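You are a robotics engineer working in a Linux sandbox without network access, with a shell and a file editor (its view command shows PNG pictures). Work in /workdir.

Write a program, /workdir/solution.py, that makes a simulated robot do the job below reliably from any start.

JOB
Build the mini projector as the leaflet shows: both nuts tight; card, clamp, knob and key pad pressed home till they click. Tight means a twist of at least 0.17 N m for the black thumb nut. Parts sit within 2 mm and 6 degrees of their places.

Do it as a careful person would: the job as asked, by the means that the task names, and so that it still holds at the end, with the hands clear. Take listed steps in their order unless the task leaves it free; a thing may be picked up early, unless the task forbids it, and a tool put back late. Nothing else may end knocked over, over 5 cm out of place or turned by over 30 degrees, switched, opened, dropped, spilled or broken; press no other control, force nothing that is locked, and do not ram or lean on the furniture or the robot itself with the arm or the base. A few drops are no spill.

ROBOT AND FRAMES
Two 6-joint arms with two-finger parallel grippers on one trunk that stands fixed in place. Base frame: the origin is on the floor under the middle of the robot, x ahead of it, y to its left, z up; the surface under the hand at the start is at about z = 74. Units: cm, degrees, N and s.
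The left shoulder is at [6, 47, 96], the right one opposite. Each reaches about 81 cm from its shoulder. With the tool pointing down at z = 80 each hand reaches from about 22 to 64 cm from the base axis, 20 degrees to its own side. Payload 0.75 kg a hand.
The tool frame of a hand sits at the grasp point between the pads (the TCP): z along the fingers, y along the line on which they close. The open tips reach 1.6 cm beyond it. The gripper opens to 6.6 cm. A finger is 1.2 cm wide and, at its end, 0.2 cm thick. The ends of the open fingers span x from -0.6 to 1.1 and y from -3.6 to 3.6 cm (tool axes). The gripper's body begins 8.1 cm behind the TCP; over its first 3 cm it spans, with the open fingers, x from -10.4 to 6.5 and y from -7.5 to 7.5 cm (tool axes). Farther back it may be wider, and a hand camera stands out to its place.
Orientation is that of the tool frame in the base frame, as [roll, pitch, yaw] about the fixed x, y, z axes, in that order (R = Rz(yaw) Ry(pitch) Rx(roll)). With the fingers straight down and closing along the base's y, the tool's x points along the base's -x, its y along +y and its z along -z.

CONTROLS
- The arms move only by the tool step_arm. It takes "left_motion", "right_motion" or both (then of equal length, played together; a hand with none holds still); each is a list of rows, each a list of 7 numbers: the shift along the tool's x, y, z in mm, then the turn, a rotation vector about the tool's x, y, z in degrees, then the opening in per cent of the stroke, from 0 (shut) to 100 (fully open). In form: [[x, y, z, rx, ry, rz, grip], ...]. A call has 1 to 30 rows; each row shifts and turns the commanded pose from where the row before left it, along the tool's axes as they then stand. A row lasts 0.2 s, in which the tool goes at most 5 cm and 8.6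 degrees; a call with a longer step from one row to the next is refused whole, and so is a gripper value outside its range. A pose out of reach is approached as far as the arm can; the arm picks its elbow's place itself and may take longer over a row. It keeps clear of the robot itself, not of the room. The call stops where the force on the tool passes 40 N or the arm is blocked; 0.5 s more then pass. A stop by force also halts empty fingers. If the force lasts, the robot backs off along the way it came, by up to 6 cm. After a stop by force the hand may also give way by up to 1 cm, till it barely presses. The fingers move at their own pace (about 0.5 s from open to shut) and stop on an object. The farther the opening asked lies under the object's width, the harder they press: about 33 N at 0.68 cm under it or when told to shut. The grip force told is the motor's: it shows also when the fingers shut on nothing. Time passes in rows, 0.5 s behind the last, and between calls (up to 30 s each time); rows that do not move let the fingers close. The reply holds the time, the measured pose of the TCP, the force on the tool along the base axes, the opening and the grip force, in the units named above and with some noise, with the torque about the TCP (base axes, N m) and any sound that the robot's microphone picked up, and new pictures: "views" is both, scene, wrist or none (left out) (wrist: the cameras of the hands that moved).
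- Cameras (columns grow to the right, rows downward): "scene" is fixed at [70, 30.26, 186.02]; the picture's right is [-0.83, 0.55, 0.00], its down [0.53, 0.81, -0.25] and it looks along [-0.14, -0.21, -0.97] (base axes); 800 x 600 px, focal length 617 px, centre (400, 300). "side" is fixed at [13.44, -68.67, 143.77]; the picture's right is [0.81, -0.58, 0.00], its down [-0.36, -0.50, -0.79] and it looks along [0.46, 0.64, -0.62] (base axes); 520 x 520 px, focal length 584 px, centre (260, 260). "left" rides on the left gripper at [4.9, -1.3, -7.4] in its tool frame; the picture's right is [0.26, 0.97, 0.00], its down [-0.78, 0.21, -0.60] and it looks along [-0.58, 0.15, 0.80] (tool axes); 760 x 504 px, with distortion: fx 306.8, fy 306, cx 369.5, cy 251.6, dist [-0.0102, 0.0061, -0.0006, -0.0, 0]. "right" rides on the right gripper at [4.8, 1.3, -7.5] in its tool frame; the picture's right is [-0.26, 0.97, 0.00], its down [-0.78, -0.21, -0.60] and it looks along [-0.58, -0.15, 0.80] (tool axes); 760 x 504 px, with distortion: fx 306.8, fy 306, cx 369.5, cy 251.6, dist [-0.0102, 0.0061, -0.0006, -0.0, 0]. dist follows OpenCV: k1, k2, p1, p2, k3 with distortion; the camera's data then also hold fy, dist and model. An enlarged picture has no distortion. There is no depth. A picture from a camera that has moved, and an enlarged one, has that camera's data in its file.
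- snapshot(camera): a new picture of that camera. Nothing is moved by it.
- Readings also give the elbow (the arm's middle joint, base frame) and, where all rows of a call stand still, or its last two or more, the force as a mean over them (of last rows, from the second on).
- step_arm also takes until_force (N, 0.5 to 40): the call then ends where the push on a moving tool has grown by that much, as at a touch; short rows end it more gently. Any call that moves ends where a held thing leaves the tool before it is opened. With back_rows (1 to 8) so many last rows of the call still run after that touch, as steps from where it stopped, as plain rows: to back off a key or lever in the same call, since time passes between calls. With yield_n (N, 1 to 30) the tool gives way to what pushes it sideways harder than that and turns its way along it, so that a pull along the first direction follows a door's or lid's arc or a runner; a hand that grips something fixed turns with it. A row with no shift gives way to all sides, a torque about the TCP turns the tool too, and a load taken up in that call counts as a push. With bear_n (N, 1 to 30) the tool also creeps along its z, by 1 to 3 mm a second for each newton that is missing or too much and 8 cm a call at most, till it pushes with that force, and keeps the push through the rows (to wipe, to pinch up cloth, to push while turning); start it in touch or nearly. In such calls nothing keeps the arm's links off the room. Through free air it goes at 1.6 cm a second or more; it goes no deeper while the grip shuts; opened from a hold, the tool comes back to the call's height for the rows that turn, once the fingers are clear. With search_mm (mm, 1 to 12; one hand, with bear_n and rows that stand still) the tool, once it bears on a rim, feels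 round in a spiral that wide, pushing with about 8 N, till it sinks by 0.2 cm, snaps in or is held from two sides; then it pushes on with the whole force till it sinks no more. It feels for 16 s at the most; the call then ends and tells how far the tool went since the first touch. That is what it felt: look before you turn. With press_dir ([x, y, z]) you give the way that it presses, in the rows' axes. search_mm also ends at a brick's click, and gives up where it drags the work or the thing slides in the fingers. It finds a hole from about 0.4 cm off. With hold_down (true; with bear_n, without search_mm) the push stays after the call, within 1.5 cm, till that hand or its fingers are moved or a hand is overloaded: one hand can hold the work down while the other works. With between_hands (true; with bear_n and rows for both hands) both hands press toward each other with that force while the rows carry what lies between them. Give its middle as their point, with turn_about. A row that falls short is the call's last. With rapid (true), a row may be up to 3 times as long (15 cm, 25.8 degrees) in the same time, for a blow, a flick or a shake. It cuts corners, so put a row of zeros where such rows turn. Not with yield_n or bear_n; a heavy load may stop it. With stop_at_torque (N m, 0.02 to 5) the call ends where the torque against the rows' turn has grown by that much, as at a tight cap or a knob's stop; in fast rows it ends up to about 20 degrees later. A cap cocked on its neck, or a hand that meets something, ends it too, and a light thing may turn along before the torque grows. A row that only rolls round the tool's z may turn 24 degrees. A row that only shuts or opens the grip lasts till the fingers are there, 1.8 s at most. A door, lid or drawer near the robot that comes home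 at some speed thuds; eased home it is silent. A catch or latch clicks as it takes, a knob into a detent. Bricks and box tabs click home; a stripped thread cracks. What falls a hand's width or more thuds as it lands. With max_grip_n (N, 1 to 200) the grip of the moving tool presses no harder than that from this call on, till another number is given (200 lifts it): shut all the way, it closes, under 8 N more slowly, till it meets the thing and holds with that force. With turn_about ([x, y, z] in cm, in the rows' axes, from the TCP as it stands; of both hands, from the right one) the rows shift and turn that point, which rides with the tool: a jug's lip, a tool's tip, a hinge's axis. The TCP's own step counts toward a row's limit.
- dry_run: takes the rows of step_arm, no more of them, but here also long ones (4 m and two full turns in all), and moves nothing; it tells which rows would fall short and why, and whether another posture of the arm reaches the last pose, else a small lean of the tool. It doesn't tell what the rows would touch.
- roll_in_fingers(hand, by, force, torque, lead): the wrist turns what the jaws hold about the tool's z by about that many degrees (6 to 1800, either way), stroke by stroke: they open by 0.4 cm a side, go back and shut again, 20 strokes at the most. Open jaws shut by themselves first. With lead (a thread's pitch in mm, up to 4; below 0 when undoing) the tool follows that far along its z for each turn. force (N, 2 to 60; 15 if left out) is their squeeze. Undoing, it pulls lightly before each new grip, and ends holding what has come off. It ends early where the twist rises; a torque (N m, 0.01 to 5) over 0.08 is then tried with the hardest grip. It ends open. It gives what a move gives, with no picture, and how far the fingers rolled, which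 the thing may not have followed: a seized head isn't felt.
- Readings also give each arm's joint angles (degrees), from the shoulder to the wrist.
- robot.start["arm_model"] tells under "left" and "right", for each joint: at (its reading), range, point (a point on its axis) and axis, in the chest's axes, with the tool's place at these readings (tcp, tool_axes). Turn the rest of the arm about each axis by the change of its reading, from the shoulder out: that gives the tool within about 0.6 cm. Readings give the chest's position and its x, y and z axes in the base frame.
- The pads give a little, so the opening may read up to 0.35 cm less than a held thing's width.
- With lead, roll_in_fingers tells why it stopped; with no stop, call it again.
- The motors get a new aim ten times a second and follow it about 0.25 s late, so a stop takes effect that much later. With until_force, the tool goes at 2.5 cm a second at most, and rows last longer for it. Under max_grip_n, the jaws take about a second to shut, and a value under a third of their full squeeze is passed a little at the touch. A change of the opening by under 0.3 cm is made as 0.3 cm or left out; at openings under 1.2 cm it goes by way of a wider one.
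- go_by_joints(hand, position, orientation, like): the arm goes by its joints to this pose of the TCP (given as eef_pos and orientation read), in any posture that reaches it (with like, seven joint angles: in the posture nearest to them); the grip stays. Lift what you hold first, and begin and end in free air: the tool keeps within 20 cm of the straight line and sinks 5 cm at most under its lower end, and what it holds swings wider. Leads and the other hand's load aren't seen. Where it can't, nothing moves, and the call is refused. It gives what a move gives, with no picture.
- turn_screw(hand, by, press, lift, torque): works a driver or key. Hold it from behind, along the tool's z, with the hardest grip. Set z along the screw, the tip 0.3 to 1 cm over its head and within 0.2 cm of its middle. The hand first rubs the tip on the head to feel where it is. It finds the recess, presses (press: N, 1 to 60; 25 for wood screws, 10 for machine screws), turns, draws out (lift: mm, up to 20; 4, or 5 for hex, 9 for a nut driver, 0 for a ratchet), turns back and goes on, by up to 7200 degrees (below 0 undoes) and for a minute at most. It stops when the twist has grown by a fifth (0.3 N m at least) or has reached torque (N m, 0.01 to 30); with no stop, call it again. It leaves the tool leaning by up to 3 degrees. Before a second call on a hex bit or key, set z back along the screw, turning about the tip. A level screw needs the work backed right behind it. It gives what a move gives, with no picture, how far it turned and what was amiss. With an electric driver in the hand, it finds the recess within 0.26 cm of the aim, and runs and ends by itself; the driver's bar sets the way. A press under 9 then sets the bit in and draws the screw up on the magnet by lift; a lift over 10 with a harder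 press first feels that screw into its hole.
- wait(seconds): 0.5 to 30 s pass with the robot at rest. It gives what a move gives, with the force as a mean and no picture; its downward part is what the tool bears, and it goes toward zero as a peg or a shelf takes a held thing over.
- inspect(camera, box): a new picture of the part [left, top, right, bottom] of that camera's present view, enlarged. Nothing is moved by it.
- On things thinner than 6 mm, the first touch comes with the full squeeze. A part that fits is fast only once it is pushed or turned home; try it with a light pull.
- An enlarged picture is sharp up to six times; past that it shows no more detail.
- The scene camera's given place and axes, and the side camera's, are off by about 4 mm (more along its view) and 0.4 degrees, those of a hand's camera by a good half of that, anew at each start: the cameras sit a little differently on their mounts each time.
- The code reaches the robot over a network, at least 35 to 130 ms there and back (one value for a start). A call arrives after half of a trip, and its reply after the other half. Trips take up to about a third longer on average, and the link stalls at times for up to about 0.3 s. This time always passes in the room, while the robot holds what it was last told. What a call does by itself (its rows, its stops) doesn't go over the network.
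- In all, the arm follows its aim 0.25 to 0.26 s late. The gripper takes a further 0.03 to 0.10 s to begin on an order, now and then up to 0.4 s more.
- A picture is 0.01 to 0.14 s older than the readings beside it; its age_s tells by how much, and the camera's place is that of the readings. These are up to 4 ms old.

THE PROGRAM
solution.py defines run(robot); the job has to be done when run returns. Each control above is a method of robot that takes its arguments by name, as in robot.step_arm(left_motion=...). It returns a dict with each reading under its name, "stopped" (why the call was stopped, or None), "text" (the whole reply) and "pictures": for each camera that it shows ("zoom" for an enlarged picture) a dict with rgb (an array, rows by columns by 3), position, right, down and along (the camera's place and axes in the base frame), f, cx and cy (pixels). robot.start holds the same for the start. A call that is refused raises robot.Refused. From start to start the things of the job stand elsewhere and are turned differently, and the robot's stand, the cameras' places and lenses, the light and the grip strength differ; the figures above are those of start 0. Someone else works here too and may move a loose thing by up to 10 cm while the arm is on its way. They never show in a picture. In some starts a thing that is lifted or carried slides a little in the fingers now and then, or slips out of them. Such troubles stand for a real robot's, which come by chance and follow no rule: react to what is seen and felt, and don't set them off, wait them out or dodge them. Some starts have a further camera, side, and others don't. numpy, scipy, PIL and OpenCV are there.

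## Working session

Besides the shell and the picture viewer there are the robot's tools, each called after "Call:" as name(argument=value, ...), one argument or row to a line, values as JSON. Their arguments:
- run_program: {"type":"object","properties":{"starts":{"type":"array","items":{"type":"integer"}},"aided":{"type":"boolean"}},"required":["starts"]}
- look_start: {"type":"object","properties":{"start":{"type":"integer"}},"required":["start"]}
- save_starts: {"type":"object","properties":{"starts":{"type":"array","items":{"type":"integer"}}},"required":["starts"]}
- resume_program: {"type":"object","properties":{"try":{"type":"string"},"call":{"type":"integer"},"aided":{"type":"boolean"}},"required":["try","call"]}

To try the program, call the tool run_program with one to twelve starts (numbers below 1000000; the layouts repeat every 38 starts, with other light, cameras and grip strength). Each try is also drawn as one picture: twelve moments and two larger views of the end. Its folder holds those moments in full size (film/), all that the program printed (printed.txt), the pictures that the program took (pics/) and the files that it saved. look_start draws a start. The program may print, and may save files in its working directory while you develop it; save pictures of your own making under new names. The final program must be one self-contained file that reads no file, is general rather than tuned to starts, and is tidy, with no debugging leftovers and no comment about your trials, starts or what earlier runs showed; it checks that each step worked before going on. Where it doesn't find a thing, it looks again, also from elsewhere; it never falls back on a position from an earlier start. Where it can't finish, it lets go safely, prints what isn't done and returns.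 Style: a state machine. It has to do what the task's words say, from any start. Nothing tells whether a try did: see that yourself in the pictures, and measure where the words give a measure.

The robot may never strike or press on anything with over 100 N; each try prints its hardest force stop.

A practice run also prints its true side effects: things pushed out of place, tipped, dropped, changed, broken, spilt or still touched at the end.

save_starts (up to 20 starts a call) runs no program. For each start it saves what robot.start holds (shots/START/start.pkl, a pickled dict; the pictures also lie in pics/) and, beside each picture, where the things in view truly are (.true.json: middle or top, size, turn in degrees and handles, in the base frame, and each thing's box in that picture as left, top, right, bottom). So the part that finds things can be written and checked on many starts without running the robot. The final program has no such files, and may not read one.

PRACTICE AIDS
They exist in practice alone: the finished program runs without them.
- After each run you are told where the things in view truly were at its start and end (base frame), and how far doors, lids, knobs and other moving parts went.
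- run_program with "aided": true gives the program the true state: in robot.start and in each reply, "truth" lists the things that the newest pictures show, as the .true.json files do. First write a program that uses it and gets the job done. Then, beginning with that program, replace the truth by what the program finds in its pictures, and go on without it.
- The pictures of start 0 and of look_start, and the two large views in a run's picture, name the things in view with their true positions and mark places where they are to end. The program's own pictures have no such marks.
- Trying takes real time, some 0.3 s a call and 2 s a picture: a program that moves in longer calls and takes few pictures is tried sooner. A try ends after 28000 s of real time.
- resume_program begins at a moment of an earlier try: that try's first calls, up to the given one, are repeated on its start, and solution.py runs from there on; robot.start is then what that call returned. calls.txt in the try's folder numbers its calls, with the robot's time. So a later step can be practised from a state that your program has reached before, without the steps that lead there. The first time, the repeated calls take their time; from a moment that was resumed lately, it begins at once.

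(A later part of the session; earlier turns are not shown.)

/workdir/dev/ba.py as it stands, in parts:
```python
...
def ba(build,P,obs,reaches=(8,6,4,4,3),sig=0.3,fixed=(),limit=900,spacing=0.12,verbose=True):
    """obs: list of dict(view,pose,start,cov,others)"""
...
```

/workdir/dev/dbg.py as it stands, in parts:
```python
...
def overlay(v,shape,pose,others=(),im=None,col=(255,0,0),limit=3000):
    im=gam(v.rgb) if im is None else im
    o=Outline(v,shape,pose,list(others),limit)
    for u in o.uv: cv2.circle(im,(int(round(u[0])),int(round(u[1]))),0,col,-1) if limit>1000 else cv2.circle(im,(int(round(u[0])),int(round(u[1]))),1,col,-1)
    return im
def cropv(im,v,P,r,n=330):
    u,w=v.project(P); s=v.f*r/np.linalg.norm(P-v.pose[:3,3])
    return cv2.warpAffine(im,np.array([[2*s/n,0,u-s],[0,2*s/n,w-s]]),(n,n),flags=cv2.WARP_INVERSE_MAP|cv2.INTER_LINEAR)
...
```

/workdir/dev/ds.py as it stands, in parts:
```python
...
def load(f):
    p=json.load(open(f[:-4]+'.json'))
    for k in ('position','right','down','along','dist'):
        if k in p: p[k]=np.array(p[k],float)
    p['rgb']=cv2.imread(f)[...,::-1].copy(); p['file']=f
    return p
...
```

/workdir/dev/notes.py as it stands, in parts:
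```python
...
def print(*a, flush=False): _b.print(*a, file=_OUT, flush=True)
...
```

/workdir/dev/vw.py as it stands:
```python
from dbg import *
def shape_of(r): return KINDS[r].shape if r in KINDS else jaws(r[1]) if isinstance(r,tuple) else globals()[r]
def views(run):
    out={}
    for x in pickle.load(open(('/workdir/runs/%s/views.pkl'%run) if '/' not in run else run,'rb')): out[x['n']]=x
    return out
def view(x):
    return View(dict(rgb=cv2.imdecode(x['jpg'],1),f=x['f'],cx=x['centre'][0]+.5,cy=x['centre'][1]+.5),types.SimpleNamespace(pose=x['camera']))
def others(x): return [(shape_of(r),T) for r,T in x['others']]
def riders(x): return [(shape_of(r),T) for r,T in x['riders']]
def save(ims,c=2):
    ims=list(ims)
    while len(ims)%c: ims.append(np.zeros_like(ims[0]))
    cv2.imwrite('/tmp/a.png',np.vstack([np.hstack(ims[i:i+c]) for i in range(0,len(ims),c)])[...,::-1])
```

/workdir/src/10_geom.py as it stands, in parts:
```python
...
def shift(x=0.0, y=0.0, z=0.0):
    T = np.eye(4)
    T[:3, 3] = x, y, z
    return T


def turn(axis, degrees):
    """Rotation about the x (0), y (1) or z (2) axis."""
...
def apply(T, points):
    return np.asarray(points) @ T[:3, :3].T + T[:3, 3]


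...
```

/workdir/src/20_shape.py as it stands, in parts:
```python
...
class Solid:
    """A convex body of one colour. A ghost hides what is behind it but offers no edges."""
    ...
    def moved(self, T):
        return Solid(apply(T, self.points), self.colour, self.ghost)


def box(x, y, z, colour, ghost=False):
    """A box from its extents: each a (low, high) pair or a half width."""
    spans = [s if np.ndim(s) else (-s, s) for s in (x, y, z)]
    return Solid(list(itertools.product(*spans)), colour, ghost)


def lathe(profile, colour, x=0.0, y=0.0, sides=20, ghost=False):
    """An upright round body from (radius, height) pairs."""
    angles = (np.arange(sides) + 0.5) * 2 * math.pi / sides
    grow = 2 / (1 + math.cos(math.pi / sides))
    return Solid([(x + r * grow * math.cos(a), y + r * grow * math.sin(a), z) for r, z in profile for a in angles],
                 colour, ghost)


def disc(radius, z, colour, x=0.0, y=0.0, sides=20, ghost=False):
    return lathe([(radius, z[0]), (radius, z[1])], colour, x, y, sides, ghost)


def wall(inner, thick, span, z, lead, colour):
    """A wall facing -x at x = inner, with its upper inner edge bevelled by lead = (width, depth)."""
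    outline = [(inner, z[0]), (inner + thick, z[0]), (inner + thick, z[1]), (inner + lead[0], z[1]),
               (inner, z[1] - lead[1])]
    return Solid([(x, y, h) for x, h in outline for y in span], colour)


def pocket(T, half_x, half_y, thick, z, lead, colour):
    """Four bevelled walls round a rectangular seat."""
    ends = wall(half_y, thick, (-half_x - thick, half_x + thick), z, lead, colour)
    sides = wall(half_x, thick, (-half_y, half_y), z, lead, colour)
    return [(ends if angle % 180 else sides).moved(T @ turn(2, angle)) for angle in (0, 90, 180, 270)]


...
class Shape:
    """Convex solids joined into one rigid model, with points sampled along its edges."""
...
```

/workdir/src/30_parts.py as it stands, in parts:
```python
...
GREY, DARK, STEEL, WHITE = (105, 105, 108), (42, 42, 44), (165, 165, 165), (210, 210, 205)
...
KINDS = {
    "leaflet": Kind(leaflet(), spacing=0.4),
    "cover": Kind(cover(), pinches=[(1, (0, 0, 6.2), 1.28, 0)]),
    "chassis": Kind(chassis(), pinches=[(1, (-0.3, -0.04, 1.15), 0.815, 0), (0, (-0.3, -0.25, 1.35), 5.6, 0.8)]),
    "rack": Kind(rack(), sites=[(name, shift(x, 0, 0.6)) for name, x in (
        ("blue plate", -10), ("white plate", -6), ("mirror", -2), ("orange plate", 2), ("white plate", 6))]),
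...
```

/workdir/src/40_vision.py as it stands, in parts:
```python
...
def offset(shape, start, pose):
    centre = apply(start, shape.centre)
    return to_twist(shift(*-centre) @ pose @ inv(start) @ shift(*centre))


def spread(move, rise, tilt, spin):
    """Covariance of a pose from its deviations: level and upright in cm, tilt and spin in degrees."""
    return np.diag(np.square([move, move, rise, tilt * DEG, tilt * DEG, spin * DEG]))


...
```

View /tmp/a.png

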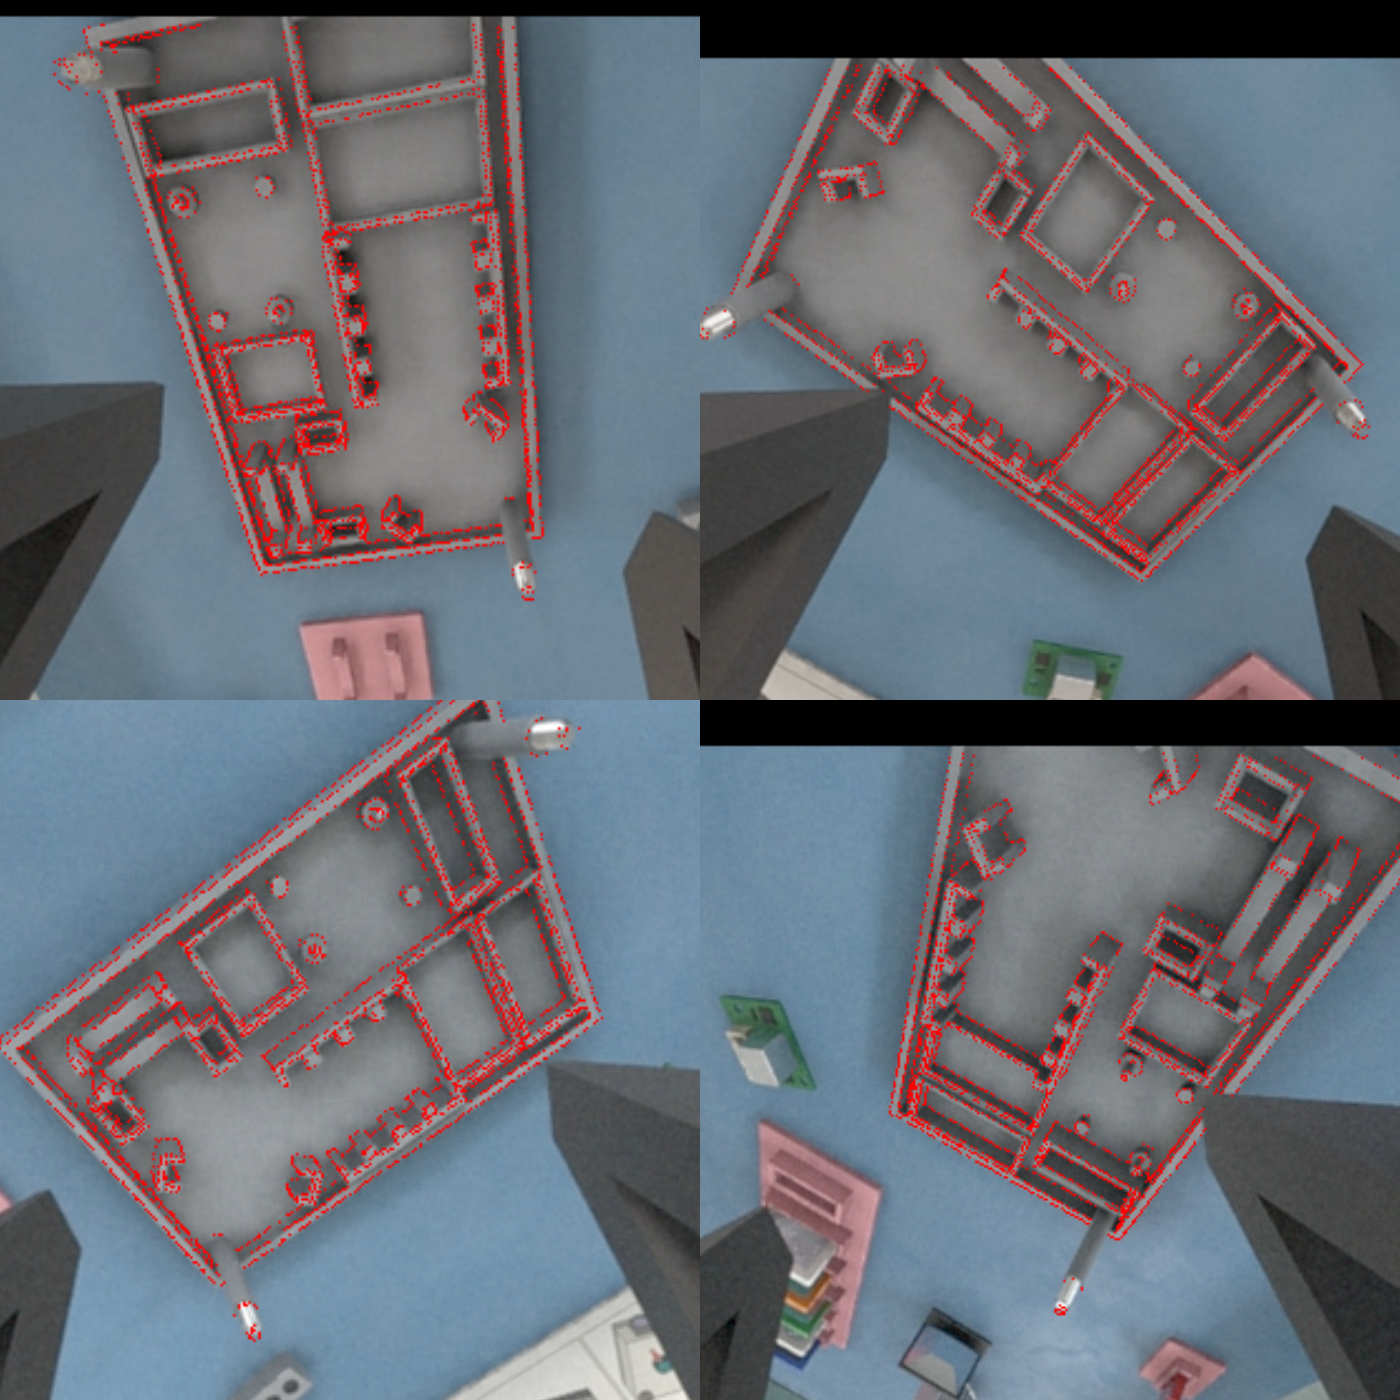

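```bash
cd /workdir/dev; cat ba.py; python - <<'E'
from vw import *
import collections
for s in (0,3,7,12):
    V_=views('016_start%d'%s); c=collections.Counter((x['name'],x['parent']) for x in V_.values()); print(s,dict(c))
E
```

```text
from dbg import *
def ba(build,P,obs,reaches=(8,6,4,4,3),sig=0.3,fixed=(),limit=900,spacing=0.12,verbose=True):
    """obs: list of dict(view,pose,start,cov,others)"""
    keys=[k for k in P if k not in fixed]; P0=dict(P); P=dict(P)
    for reach in reaches:
        sh=Shape(build(P),spacing)
        dV=np.stack([(np.vstack([s.points for s in build({**P,k:P[k]+1e-4})])-sh.vertices)/1e-4 for k in keys],-1)
        D=[]
        for o in obs:
            e=Outline(o['view'],sh,o['pose'],o.get('others',[]),limit)
            if len(e.uv)<8: continue
            pl,su=edge_matches(e,reach)
            rows=np.einsum('ni,nia->na',e.normal,e.motion)
            L=sh.links[e.index]; a=sh.along[e.index][:,:,None]
            dS=dV[L[:,0]]*(1-a)+dV[L[:,1]]*a
            Jp=np.einsum('nc,nck->nk',rows[:,:3]@o['pose'][:3,:3],dS)
            D.append([o,e,pl,su,rows,Jp,np.zeros(6),offset(sh,o['start'],o['pose']),np.linalg.inv(o['cov'])])
        dp=np.zeros(len(keys)); cur=np.array([P[k]-P0[k] for k in keys])
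        for width in np.geomspace(max(reach/2.5,1),max(reach/8,0.6),8):
            H=np.eye(len(keys))/sig**2; g=-(cur+dp)/sig**2; back=[]
            for d in D:
                o,e,pl,su,rows,Jp,dl,dr,pr=d
                s=np.maximum(width,0.6+0.006*e.scale)
                err=pl-(rows@dl+Jp@dp)[:,None]; odds=su*np.exp(-0.5*(err/s[:,None])**2); tot=odds.sum(1)
                w=e.weight*tot/(tot+0.15)/s**2*0.3; pull=(odds*err).sum(1)/(tot+1e-9)
                A=np.linalg.inv((rows.T*w)@rows+pr); B=(rows.T*w)@Jp; b=rows.T@(w*pull)-pr@(dr+dl)
                H+=(Jp.T*w)@Jp-B.T@A@B; g+=Jp.T@(w*pull)-B.T@A@b; back.append((A,B,b)); o['q']=(e.weight*odds.max(1)).sum()/e.weight.sum()
            st=np.linalg.solve(H,g); dp+=st
            for d,(A,B,b) in zip(D,back): d[6]=d[6]+A@(b-B@st)
        for k,x in zip(keys,dp): P[k]+=x
        for d in D: d[0]['pose']=nudged(sh,d[0]['pose'],d[6])
    sd=np.sqrt(np.diag(np.linalg.inv(H)))
    if verbose:
        print('q',np.array([d[0]['q'] for d in D]).round(2))
        print(', '.join('%s=%.3f%s'%(k,P[k],'?' if s>0.02 else '') for k,s in zip(keys,sd)))
    return P
0 {('chassis', 'NoneType'): 67, ('keypad', 'NoneType'): 3, ('keypad', 'Frame'): 9, ('nut', 'NoneType'): 3, ('nut', 'Frame'): 5, ('chassis', 'Frame'): 2, ('board', 'NoneType'): 1, ('board', 'Frame'): 2, ('board', 'Thing'): 4, ('speaker', 'NoneType'): 1, ('speaker', 'Frame'): 2, ('speaker', 'Thing'): 1, ('stand', 'NoneType'): 1, ('card', 'Thing'): 2, ('card', 'Frame'): 2, ('funnel', 'NoneType'): 1, ('funnel', 'Frame'): 2, ('funnel', 'Thing'): 1, ('lamp', 'NoneType'): 1, ('lamp', 'Frame'): 2, ('lamp', 'Thing'): 1, ('rack', 'NoneType'): 5, ('orange plate', 'Thing'): 2, ('orange plate', 'Frame'): 3, ('white plate', 'Thing'): 4, ('white plate', 'Frame'): 10, ('blue plate',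 'Thing'): 2, ('blue plate', 'Frame'): 3, ('fan', 'NoneType'): 1, ('fan', 'Frame'): 2, ('fan', 'Thing'): 1, ('mirror', 'Thing'): 2, ('mirror', 'Frame'): 2, ('lens', 'NoneType'): 4, ('lens', 'Frame'): 3, ('lens', 'Thing'): 1, ('clamp', 'NoneType'): 2, ('clamp', 'Frame'): 3, ('clamp', 'Thing'): 1, ('cover', 'NoneType'): 2, ('cover', 'Frame'): 5, ('cover', 'Thing'): 17, ('nut', 'Thing'): 2, ('keypad', 'Thing'): 1, ('knob', 'NoneType'): 1, ('knob', 'Frame'): 2, ('knob', 'Thing'): 1}
3 {('chassis', 'NoneType'): 16, ('rack', 'NoneType'): 1, ('clamp', 'NoneType'): 1, ('clamp', 'Frame'): 1, ('chassis', 'Frame'): 2, ('board', 'NoneType'): 1, ('board', 'Frame'): 2, ('board', 'Thing'): 4, ('speaker', 'NoneType'): 1, ('speaker', 'Frame'): 2, ('speaker', 'Thing'): 1, ('stand', 'NoneType'): 1, ('card', 'Thing'): 1, ('card', 'Frame'): 3}
7 {('chassis', 'NoneType'): 18, ('rack', 'NoneType'): 2, ('lamp', 'NoneType'): 1, ('lamp', 'Frame'): 1, ('chassis', 'Frame'): 2, ('board', 'NoneType'): 2, ('board', 'Frame'): 3, ('board', 'Thing'): 4, ('speaker', 'NoneType'): 1, ('speaker', 'Frame'): 5, ('speaker', 'Thing'): 1, ('stand', 'NoneType'): 1, ('card', 'Thing'): 2, ('card', 'Frame'): 2, ('funnel', 'NoneType'): 1}
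12 {('chassis', 'NoneType'): 8, ('rack', 'NoneType'): 1, ('fan', 'NoneType'): 1, ('fan', 'Frame'): 1, ('nut', 'NoneType'): 1, ('nut', 'Frame'): 1, ('chassis', 'Frame'): 2, ('board', 'NoneType'): 1, ('board', 'Frame'): 2, ('board', 'Thing'): 1, ('speaker', 'NoneType'): 2}
```

```bash
cd /workdir/dev; export OMP_NUM_THREADS=1 OPENBLAS_NUM_THREADS=1; cat > m_ch2.py <<'E'
from ba import *
from vw import *
F=0.8; FL=(71,71,73)
def build(P):
    g=lambda k:P[k]; L=(P['lw'],P['ld'])
    S=[box(9.1,5.8,(0,F),FL)]
    for T in (np.eye(4),turn(2,180)):
        S+=[box(9.5,(6.2-g('rim'),6.2),(0,g('rimz')),GREY).moved(T),box((9.5-g('rim'),9.5),6.2-g('rim'),(0,g('rimz')),GREY).moved(T)]
    for x,y,hx,hy,top in ((-7.7,2.4,1.035,2.535,'lampz'),(-4.74,2.4,1.335,2.535,'funz'),(3.7,-2.1,.335,.635,'clz'),(7.9,-2.1,.335,.635,'clz'),(1.3,-3.5,1.135,1.535,'spz'),(-6.6,-3.3,.635,2.035,'fanz')):
        k=top[:-1]; S+=pocket(shift(x+P[k+'x'],y+P[k+'y']),hx,hy,g('th'),(F,g(top)),L,GREY)
    def guides(T,slots,half):
        s=[]
        for side in (T,T@turn(2,180)):
            s.append(wall(half,g('gth'),(slots[0]-0.385-g('gth'),slots[-1]+0.385+g('gth')),(F,g('gz')),L,GREY).moved(side@turn(2,90)))
            for x,sg in itertools.product(slots,(1,-1)):
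                s.append(wall(0.385,g('gth'),sorted((sg*(half-g('rib')),sg*half)),(F,g('gz')),L,GREY).moved(side@shift(x)@turn(2,90-90*sg)))
        return s
    S+=guides(shift(-0.3+g('gx'),2.4+g('gy')),(-2.1,-.7,.7,2.1),2.535)+guides(shift(5.8+g('mx'),2.4+g('my'))@turn(2,45),(0,),2.835)
    for y in ('sy1','sy2'):
        T=shift(g('sx'),g(y)); horn=Solid([(x,s*g('sw'),h) for x,h in ((g('si'),F),(g('so'),F),(g('so'),g('sh')),(g('si'),g('sh')-0.2),(g('si')+0.165,g('sh'))) for s in (1,-1)],GREY)
        S+=[box(g('si'),g('sw'),(F,g('sz')),GREY).moved(T),horn.moved(T),horn.moved(T@turn(2,180))]
    for x,y in ((-4.8,-4.9),(-1.0,-2.6)):
        x+=g('bx'); y+=g('by'); S+=[disc(g('br'),(F,1.3),GREY,x,y,16),lathe([(g('pr'),1.3),(g('pr'),g('pz')-.15),(g('pr')-.09,g('pz'))],GREY,x,y,10)]
    S+=[disc(g('b2'),(F,1.3),GREY,x+g('bx'),y+g('by'),14) for x,y in ((-4.8,-2.1),(-1.0,-4.9))]
    for s in (1,-1):
        x,y=s*g('px'),s*g('py'); S+=[disc(g('postr'),(F,g('postz')),GREY,x,y,16),lathe([(g('studr'),g('postz')),(g('studr'),g('studz')-.12),(g('studr')-.1,g('studz'))],STEEL,x,y,14)]
    return S
P=dict(lw=.12,ld=.12,rim=.37,rimz=1.6,lampz=1.78,funz=1.48,clz=1.69,spz=1.48,fanz=1.98,th=.275,gth=.315,gz=2.4,rib=.5,gx=0,gy=0,mx=0,my=0,sx=5.8,sy1=-3.475,sy2=-4.715,sw=.3,si=1.535,so=1.93,sh=3.35,sz=1.9,bx=0,by=0,br=.45,pr=.2,pz=2.08,b2=.3,px=8.3,py=5,postr=.43,postz=5.9,studr=.3,studz=7.1)
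for k in ('lamp','fun','cl','sp','fan'): P[k+'x']=P[k+'y']=0.
obs=[]
for s in (0,3,7,12):
    for x in views('016_start%d'%s).values():
        if x['name']=='chassis' and x['merit']>0.42 and len(x['riders'])<4:
            T=x['fit']@shift(z=-0.4); obs.append(dict(view=view(x),pose=T,start=T,cov=spread(.3,.3,1,1),others=others(x)+[(s_,x['fit']@R) for s_,R in riders(x)]))
print(len(obs)); obs=obs[::1][:44]
P=ba(build,P,obs,reaches=(7,5,4,3),fixed=('lw','ld'))
print(np.mean([offset(KINDS['chassis'].shape,o['start'],o['pose']) for o in obs],0))
sh=Shape(build(P)); save([cropv(overlay(o['view'],sh,o['pose'],o['others']),o['view'],apply(o['pose'],c),6,700) for o,c in ((obs[1],(5,0,2)),(obs[8],(-3,-3,2)))])
E
time python m_ch2.py
```

```text
66
q [0.6  0.59 0.58 0.53 0.51 0.59 0.63 0.64 0.6  0.56 0.59 0.59 0.51 0.5  0.59 0.58 0.61 0.58 0.67 0.58 0.56 0.57 0.65 0.64 0.65 0.62 0.59 0.57 0.57 0.55 0.57 0.62 0.62 0.58 0.56 0.59 0.58 0.61 0.61
 0.65 0.66 0.64 0.66 0.61]
rim=0.382, rimz=1.654, lampz=1.860, funz=1.538, clz=1.744, spz=1.553, fanz=2.056, th=0.282, gth=0.325, gz=2.447, rib=0.513, gx=0.018, gy=0.002, mx=-0.013, my=0.007, sx=5.789, sy1=-3.464, sy2=-4.698, sw=0.307, si=1.527, so=1.947, sh=3.457, sz=1.922, bx=0.025, by=0.011, br=0.449, pr=0.213, pz=2.128, b2=0.296, px=8.340, py=4.973, postr=0.427, postz=5.921, studr=0.312, studz=7.103, lampx=0.031, lampy=0.004, funx=0.018, funy=0.005, clx=-0.009, cly=0.013, spx=0.007, spy=0.018, fanx=0.033, fany=0.019
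[ 0.003  0.008  0.006 -0.001  0.003 -0.   ]
real	0m4.515s
user	0m4.336s
sys	0m0.180s
```

View /tmp/a.png

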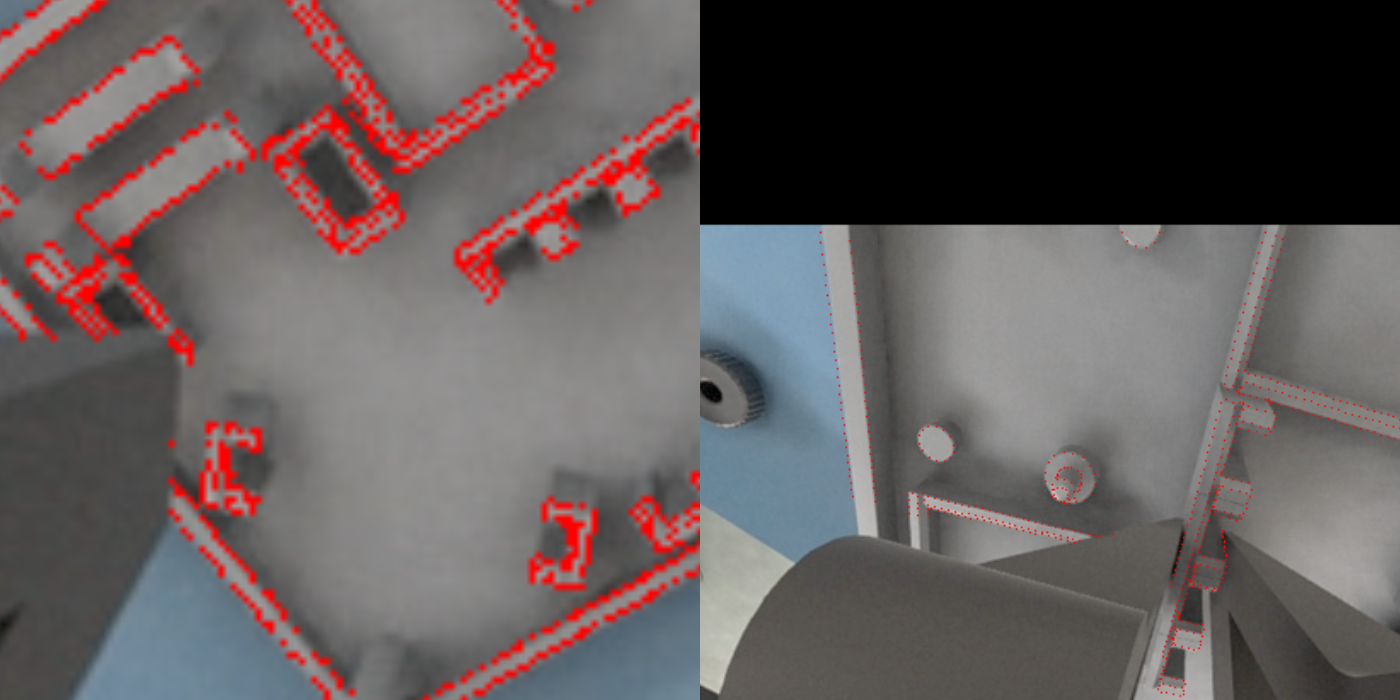

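```bash
cd /workdir; grep -n -B14 -A3 "^lift:" runs/016_start12/log.txt | cut -c1-200; grep -n "plan\|enter speaker" runs/016_start12/log.txt; grep -n -B22 "^insert:" runs/016_start3/log.txt | cut -c1-200;  grep -n -B10 "^carry:" runs/016_start7/log.txt | cut -c1-200; sed -n 475,492p runs/016_start0/log.txt; sed -n 508,536p runs/016_start0/log.txt
```

```text
59-   down aim 0.09 h 0.08 xy[0.3 -0.2] F[-2 2 1] calm 1.5
60-   down aim -0.06 h -0.07 xy[0.6 -0.2] F[-1 -0 1] calm 1.5
61-   down aim -0.21 h -0.18 xy[0.9 -0.5] F[-2 1 4] calm 1.5
62-   down aim -0.36 h -0.19 xy[0.8 -0.5] F[-1 1 6] calm 1.5
63-RELEASE t=88 cpu=18 c59
64-CHOOSE t=92 cpu=18 c61
65-   plan chassis left w0.8 lean25->(36,-0)25
66-APPROACH t=92 cpu=18 c61
67-   see #9 chassis 0.60 d=[1.1 0.7 1.1] [0.3 0.1 0.1] err [-0 3 2]
68-GRASP t=101 cpu=19 c64
69-   servo [-0.7 1.4 -1.4] [0.4 0.1 1.9]
70-   grip 0.79 of 0.81 f=33.3
71-LIFT t=108 cpu=19 c68
72-   TEXT c70   | stopped in row 6 (left hand): the arm was blocked; the commanded pose is now the measured one
73:lift: the left arm stopped: stopped in row 6 (left hand): the arm was blocked; the commanded pose is now the measured one
74-RECOVER t=111 cpu=19 c70
75-CHOOSE t=115 cpu=19 c72
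76-SURVEY t=115 cpu=19 c72
10:   enter speaker 0.52 [35.7 17.6] 31
21:   plan nut left w2.2 lean0->(40,24)0
31:   plan fan left w4.0 lean0->(36,24)0
47:   plan nut left w2.2 lean0->(44,20)0
65:   plan chassis left w0.8 lean25->(36,-0)25
79:   plan chassis left w0.8 lean25->(36,-0)25
98:   plan board left w2.0 lean0->(39,3)0
127:   plan speaker left w3.0 lean0->(35,3)0
136:   plan speaker left w3.0 lean0->(35,3)0
123-GRASP t=152 cpu=21 c117
124-   servo [0.9 -0.4 0.8]
125-   grip 2.08 of 2.20 f=32.7
126-LIFT t=156 cpu=22 c120
127-CARRY t=159 cpu=22 c122
128-   see #26 card 0.44 d=[0.1 -0.1 -2.7] [-1.6 -1.2 0.0] err [-3 -0 -4]
129-   see #27 chassis 0.42 d=[-0.4 0.8 -0.1] [-0.2 -0.0 0.0] err [-3 1 1]
130-   see #28 board 0.46 d=[-0.0 -0.3 0.2] [-0.3 -0.3 -0.3] err [-3 1 -4]
131-INSERT t=162 cpu=22 c124
132-   servo [-1.7 1.1 -0.3] [-2.0 0.7 1.1] [1.1 -1.8 -0.1] [0.3 -0.9 -0.7]
133-   see #29 card 0.43 d=[0.1 -0.1 -1.5] [1.1 1.1 -0.5] err [-3 1 -5]
134-   see #30 chassis 0.49 d=[-0.2 0.1 -0.2] [0.2 -0.0 -0.0] err [-4 1 0]
135-   see #31 board 0.42 d=[0.0 -0.2 -0.2] [-0.4 -0.3 -0.1] err [-3 1 -4]
136-   servo [-0.4 1.7 0.8] [0.5 0.7 1.3] [0.1 0.3 -0.7]
137-   down aim 0.84 h 0.97 xy[1.2 -1.2] F[-1 2 0] calm -0.5
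138-   down aim 0.59 h 0.71 xy[-0.2 0.5] F[-2 3 2] calm -0.5
139-   down aim 0.34 h 0.52 xy[-0.1 0.3] F[-2 2 3] calm -0.5
140-   down aim 0.09 h 0.48 xy[-0.1 0.3] F[-3 2 6] calm -0.5
141-   servo [0.6 -1.2 1.8] [0.0 0.1 0.7]
142-   see #32 card 0.34 d=[-1.4 0.8 2.4] [2.2 2.2 -0.2] err [-5 1 -1]
143-   see #33 chassis 0.46 d=[-0.0 -0.1 -0.0] [0.1 0.0 0.0] err [-4 1 1]
144-   see #34 board 0.26 d=[0.1 -0.1 2.6] [-3.0 -0.8 0.1] err [-3 1 -6]
145:insert: the board is not where it was
198-CHOOSE t=276 cpu=25 c208
199-   plan funnel left w5.0 lean0->(41,8)0
200-APPROACH t=276 cpu=25 c208
201-   see #43 funnel 0.66 d=[1.5 -0.3 -2.1] [-0.7 -0.2 -0.2] err [-0 4 -2]
202-GRASP t=281 cpu=25 c210
203-   servo [2.0 -0.8 1.8] [-1.4 -0.7 -0.9] [0.9 -0.1 0.7]
204-   grip 4.88 of 4.96 f=32.7
205-LIFT t=288 cpu=25 c215
206-CARRY t=290 cpu=25 c217
207-   TEXT c218  | stopped in row 14 (left hand): the held thing left the tool; the commanded pose is now the measured one
208:carry: the left arm stopped: stopped in row 14 (left hand): the held thing left the tool; the commanded pose is now the measured one
   plan lens right w3.0 lean12->(31,9)12
APPROACH t=651 cpu=36 c518
   see #116 lens 0.51 d=[-0.2 1.2 -0.4] [-0.3 0.6 -0.4] err [0 2 -1]
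GRASP t=659 cpu=37 c521
   servo [0.2 -1.1 0.5] [0.3 -0.3 -0.7]
   grip 2.09 of 3.00 f=0.0
grasp: the fingers did not close on the lens
RECOVER t=665 cpu=37 c525
CHOOSE t=668 cpu=37 c527
   plan lens right w3.0 lean12->(31,9)12
APPROACH t=668 cpu=37 c527
   see #117 lens 0.09 d=[-11.7 -24.3 0.5] [-0.0 0.1 3.7] err [33 22 0]
   enter lens 0.41 [27.1 -15.3] -59
approach: the lens is not where it was
RECOVER t=676 cpu=38 c534
CHOOSE t=679 cpu=38 c535
   plan lens right w3.0 lean12->(28,-4)12 + left w3.0 lean0->(31,9)0
APPROACH t=679 cpu=39 c535
   plan lens left w3.0 lean0->(31,9)0
APPROACH t=718 cpu=39 c554
   see #120 lens 0.32 d=[0.2 -0.9 -3.7] [-0.1 -0.0 0.5] err [1 1 -4]
GRASP t=727 cpu=40 c557
   servo [-1.2 -0.2 -0.6] [-0.4 -0.6 0.0]
   grip 2.81 of 3.00 f=32.5
LIFT t=733 cpu=40 c561
CARRY t=736 cpu=40 c563
   see #121 lens 0.37 d=[1.8 -2.1 -5.0] [-0.5 0.4 0.4] err [2 -1 -4]
   see #122 chassis 0.34 d=[-0.3 0.3 0.4] [0.1 -0.2 0.1] err [0 1 2]
INSERT t=737 cpu=40 c565
   servo [0.6 0.3 -1.0]
   see #123 lens 0.37 d=[0.1 -0.0 -0.2] [-3.7 2.3 -0.4] err [2 -1 -4]
   see #124 chassis 0.37 d=[-0.6 0.0 0.7] [0.1 -0.0 -0.1] err [0 1 3]
   servo [0.6 -1.1 0.6] [-0.4 0.8 0.1] [0.5 0.5 -0.9] [0.7 -1.0 0.6] [-0.1 0.1 0.6]
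   down aim 1.29 h 1.37 xy[-1.0 1.2] F[0 2 -0] calm 0.0
   down aim 1.04 h 1.13 xy[-1.0 0.2] F[0 -0 1] calm 0.0
   down aim 0.79 h 0.82 xy[0.2 0.2] F[0 -0 0] calm 0.0
   down aim 0.54 h 0.62 xy[0.9 -0.2] F[0 2 2] calm 0.0
   down aim 0.29 h 0.49 xy[0.3 -0.6] F[-2 2 5] calm 0.0
PRESS t=748 cpu=41 c577
   press 6 miss[-0.1 -0.4 -3.6] F[-0 2 16] 
   press 12 miss[0.6 -1.2 -0.5] F[1 0 18] 
RELEASE t=752 cpu=41 c580
VERIFY t=755 cpu=41 c582
   see #125 chassis 0.42 d=[-0.5 -0.1 0.6] [0.1 -0.3 0.1] err [0 1 3]
   see #126 lens 0.46 d=[-2.6 3.5 5.1] [-14.5 -10.9 1.2] err [-0 0 -2]
   VERIFY lens [-3.5 5.3 4.4] [-14.5 -10.4 0.7]
LENIENT the lens does not sit right
```

```bash
cd /workdir; sed -n '639,708p' runs/016_start0/log.txt | cut -c1-150; python - <<'E'
import pickle
L=pickle.load(open('runs/016_start0/log.pkl','rb'))
for c,n,k,r in L:
    if c in (723,724,725,761,762):
        h='right' if c<750 else 'left'
        print(c,n,{a:r[a] for a in r if a.startswith(h) and 'elbow' not in a or not a.startswith(('left','right','text','chest'))})
    if c==724: print(r['text'][-700:])
E
```

```text
   plan nut right w2.2 lean0->(34,-1)0
APPROACH t=940 cpu=46 c699
   see #146 nut 0.29 d=[-1.1 -0.2 -2.7] [0.5 -0.0 1.7] err [2 3 -3]
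GRASP t=946 cpu=46 c701
   servo [0.7 1.3 1.0] [0.2 -0.0 -0.4]
   grip 2.05 of 2.20 f=26.4
LIFT t=951 cpu=46 c705
CARRY t=954 cpu=46 c707
   see #147 nut 0.47 d=[3.2 -0.5 -2.8] [3.7 1.6 -0.5] err [3 3 -3]
   see #148 chassis 0.34 d=[1.5 1.2 0.2] [0.0 -0.1 0.1] err [2 4 2]
   see #149 cover 0.48 d=[-0.2 -0.1 0.0] [0.9 -0.9 0.4] err [2 2 -10]
INSERT t=958 cpu=47 c709
   servo [-1.3 -2.3 -2.7] [-0.5 -1.4 0.3]
   see #150 nut 0.48 d=[0.9 -0.2 -1.6] [2.6 0.8 -0.4] err [3 3 -3]
   see #151 chassis 0.00 d=[0.0 0.0 0.0] [0.0 0.0 0.0] err [1 3 2]
   see #152 cover 0.40 d=[0.4 0.4 1.0] [0.6 -0.5 -0.2] err [2 3 -9]
   servo [0.4 2.6 0.9] [0.2 1.2 0.7] [-0.5 -1.4 0.7] [0.6 -1.6 0.8] [0.0 -0.4 -0.4]
   down aim 1.29 h 1.53 xy[-0.8 -0.7] F[-0 0 1] calm -0.1
   down aim 1.04 h 1.29 xy[-0.3 -0.2] F[0 0 1] calm -0.1
   down aim 0.79 h 0.93 xy[-0.4 0.1] F[-1 0 0] calm -0.1
   down aim 0.54 h 0.74 xy[-0.7 -0.4] F[0 1 1] calm -0.1
   down aim 0.29 h 0.65 xy[-0.2 -0.8] F[-1 -2 3] calm -0.1
   down aim 0.04 h 0.63 xy[-0.2 -0.7] F[-2 -3 6] calm -0.1
SCREW t=971 cpu=47 c723
   TEXT c724 fingers rolled: 810.0 | strokes: 8
   TEXT c725 fingers rolled: 180.0 | strokes: 3 | stopped: the grip shut on nothing
   TEXT c726 fingers rolled: 0.0 | strokes: 0 | stopped: the jaws are shut, and hold nothing
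   TEXT c727 fingers rolled: 0.0 | strokes: 0 | stopped: the jaws are shut, and hold nothing
RELEASE t=1103 cpu=47 c727
VERIFY t=1106 cpu=47 c729
   see #153 cover 0.60 d=[-3.5 1.5 6.3] [4.5 1.5 -0.6] err [-0 4 -4]
   see #154 nut 0.49 d=[1.3 -0.6 -2.6] [-1.6 0.4 1.3] err [2 2 -5]
   VERIFY nut [0.7 -0.0 -0.6] [-1.2 0.4 1.0]
CHOOSE t=1106 cpu=48 c730
   plan nut left w2.2 lean0->(43,17)5
APPROACH t=1116 cpu=48 c732
   see #155 nut 0.31 d=[2.9 -2.7 -2.8] [-0.1 -0.0 2.4] err [-48 203 -66]
GRASP t=1123 cpu=48 c735
   servo [0.4 -0.7 0.5]
   grip 2.01 of 2.20 f=32.2
LIFT t=1128 cpu=48 c738
CARRY t=1130 cpu=48 c740
   see #156 nut 0.50 d=[0.1 -2.0 -5.1] [5.7 -3.9 -0.8] err [93 170 55]
   see #157 chassis 0.00 d=[-0.0 0.0 0.0] [0.0 0.0 0.0] err [2 4 2]
   see #158 cover 0.77 d=[0.7 -0.7 -1.1] [-0.6 -0.3 -0.5] err [0 3 -5]
INSERT t=1132 cpu=48 c742
   servo [-2.2 0.3 -2.1] [-0.8 0.6 -0.1]
   see #159 nut 0.47 d=[0.2 -1.0 -2.1] [0.5 -2.9 -0.1] err [96 170 23]
   see #160 chassis 0.00 d=[-0.0 -0.0 -0.0] [0.0 0.0 0.0] err [2 3 2]
   see #161 cover 0.74 d=[0.2 -0.6 -1.1] [-0.3 -0.4 -0.2] err [0 3 -6]
   servo [1.1 0.1 0.0] [1.2 -0.5 0.9] [-0.4 -0.2 0.8] [-0.9 0.2 -0.7] [1.3 -1.0 0.4] [-0.4 0.3 1.0] [0.7 0.1 -0.8]
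   down aim 1.33 h 1.31 xy[-0.6 1.0] F[1 0 -0] calm -1.8
   down aim 1.08 h 0.92 xy[2.1 -0.8] F[-0 0 0] calm -1.8
   down aim 0.83 h 0.67 xy[1.8 -0.9] F[-2 1 1] calm -1.8
   down aim 0.58 h 0.45 xy[1.1 -0.5] F[-1 1 1] calm -1.8
   down aim 0.33 h 0.29 xy[0.3 0.8] F[2 -2 0] calm -1.8
   down aim 0.08 h -0.04 xy[-0.1 0.3] F[-0 0 0] calm -1.8
   down aim -0.07 h -0.07 xy[1.0 -0.6] F[-2 0 1] calm -1.8
   down aim -0.22 h -0.08 xy[0.2 0.1] F[-3 2 4] calm -1.8
SCREW t=1149 cpu=48 c761
   TEXT c762 fingers rolled: 280.0 | strokes: 3 | stopped: the grip shut on nothing
   TEXT c763 fingers rolled: 0.0 | strokes: 0 | stopped: the jaws are shut, and hold nothing
   TEXT c764 fingers rolled: 0.0 | strokes: 0 | stopped: the jaws are shut, and hold nothing
   TEXT c765 fingers rolled: 0.0 | strokes: 0 | stopped: the jaws are shut, and hold nothing
RELEASE t=1185 cpu=48 c765
VERIFY t=1188 cpu=48 c767
   see #162 cover 0.55 d=[0.6 -0.7 -3.2] [-1.1 1.4 -0.5] err [1 3 -5]
   see #163 nut 0.14 d=[-3.0 0.7 -0.6] [-0.6 0.6 0.4] err [94 171 2]
LENIENT the nut does not show in its seat
CHOOSE t=1188 cpu=49 c768
723 step_arm {'stopped': None, 'clock': 970.8, 'right_eef_pos': [33.76, -0.7, 82.94], 'right_orientation': [-175.3, 4.9, -176.2], 'right_contact_force': [-2.3, -2.7, 6.1], 'right_wrist_torque': [-0.01, 0.02, -0.07], 'right_opening': 2.05, 'right_gripper_force': 32.3, 'right_joint angles': [61.5, 46.8, 0.0, 61.6, -6.9, 73.2, 60.0], "right joints allow a turn about the tool's z of": [110.0, -230.0]}
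724 roll_in_fingers {'stopped': None, 'clock': 1029.7, 'right_eef_pos': [33.42, -0.83, 81.83], 'right_orientation': [175.8, 5.3, 94.2], 'right_contact_force': [0.6, 3.5, -0.2], 'right_mean force': [1.73, 3.01, -0.64], 'right_wrist_torque': [-0.05, 0.03, 0.02], 'right_opening': 3.27, 'right_gripper_force': 0.0, 'right_joint angles': [61.7, 47.6, 0.0, 62.2, -6.7, 72.4, 149.4], 'fingers rolled': 810.0, 'strokes': 8}
[-0.3, -0.4, -0.2]
left_mean force: [-0.23, -0.08, 0.27]
left_wrist_torque: [0.01, -0.03, 0.01]
left_opening: 5.32
left_gripper_force: 0.0
left_joint angles: [-71.9, -19.2, 0.0, 109.0, -0.7, 89.2, -3.6]
left_elbow: [4.7, 43.01, 126.3]
right_eef_pos: [33.42, -0.83, 81.83]
right_orientation: [175.8, 5.3, 94.2]
right_contact_force: [0.6, 3.5, -0.2]
right_mean force: [1.73, 3.01, -0.64]
right_wrist_torque: [-0.05, 0.03, 0.02]
right_opening: 3.27
right_gripper_force: 0.0
right_joint angles: [61.7, 47.6, 0.0, 62.2, -6.7, 72.4, 149.4]
right_elbow: [18.4, -24.0, 111.81]
chest position: [-0.0, 0.01, 96.0]
chest axes: [[1.0, 0.0, 0.0], [0.0, 1.0, 0.0], [0.0, 0.0, 1.0]]
fingers rolled: 810.0
strokes: 8
725 roll_in_fingers {'stopped': 'the grip shut on nothing', 'clock': 1099.2, 'right_eef_pos': [33.62, -0.3, 82.96], 'right_orientation': [-177.9, 6.8, 155.8], 'right_contact_force': [-0.9, -0.4, 1.3], 'right_mean force': [-0.15, -0.27, 0.75], 'right_wrist_torque': [-0.04, 0.01, -0.01], 'right_opening': 0.04, 'right_gripper_force': 0.5, 'right_joint angles': [62.0, 47.6, 0.0, 59.9, -7.2, 74.3, 88.3], 'fingers rolled': 180.0, 'strokes': 3}
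761 step_arm {'stopped': None, 'clock': 1148.7, 'left_eef_pos': [42.75, 16.33, 83.73], 'left_orientation': [-176.6, 0.1, 87.9], 'left_contact_force': [-2.9, 2.2, 3.9], 'left_wrist_torque': [0.04, 0.06, 0.03], 'left_opening': 2.01, 'left_gripper_force': 32.6, 'left_joint angles': [38.9, 34.9, 0.0, 82.0, 2.3, 65.9, -54.2], "left joints allow a turn about the tool's z of": [120.0, -230.0]}
762 roll_in_fingers {'stopped': 'the grip shut on nothing', 'clock': 1178.8, 'left_eef_pos': [42.89, 16.08, 83.24], 'left_orientation': [-179.3, -4.0, 169.1], 'left_contact_force': [-0.9, 0.3, -0.6], 'left_mean force': [-0.85, 0.34, 0.3], 'left_wrist_torque': [-0.02, -0.04, 0.0], 'left_opening': 0.0, 'left_gripper_force': 19.0, 'left_joint angles': [38.9, 36.1, 0.0, 80.8, 2.8, 66.3, 26.8], 'fingers rolled': 280.0, 'strokes': 3}
```

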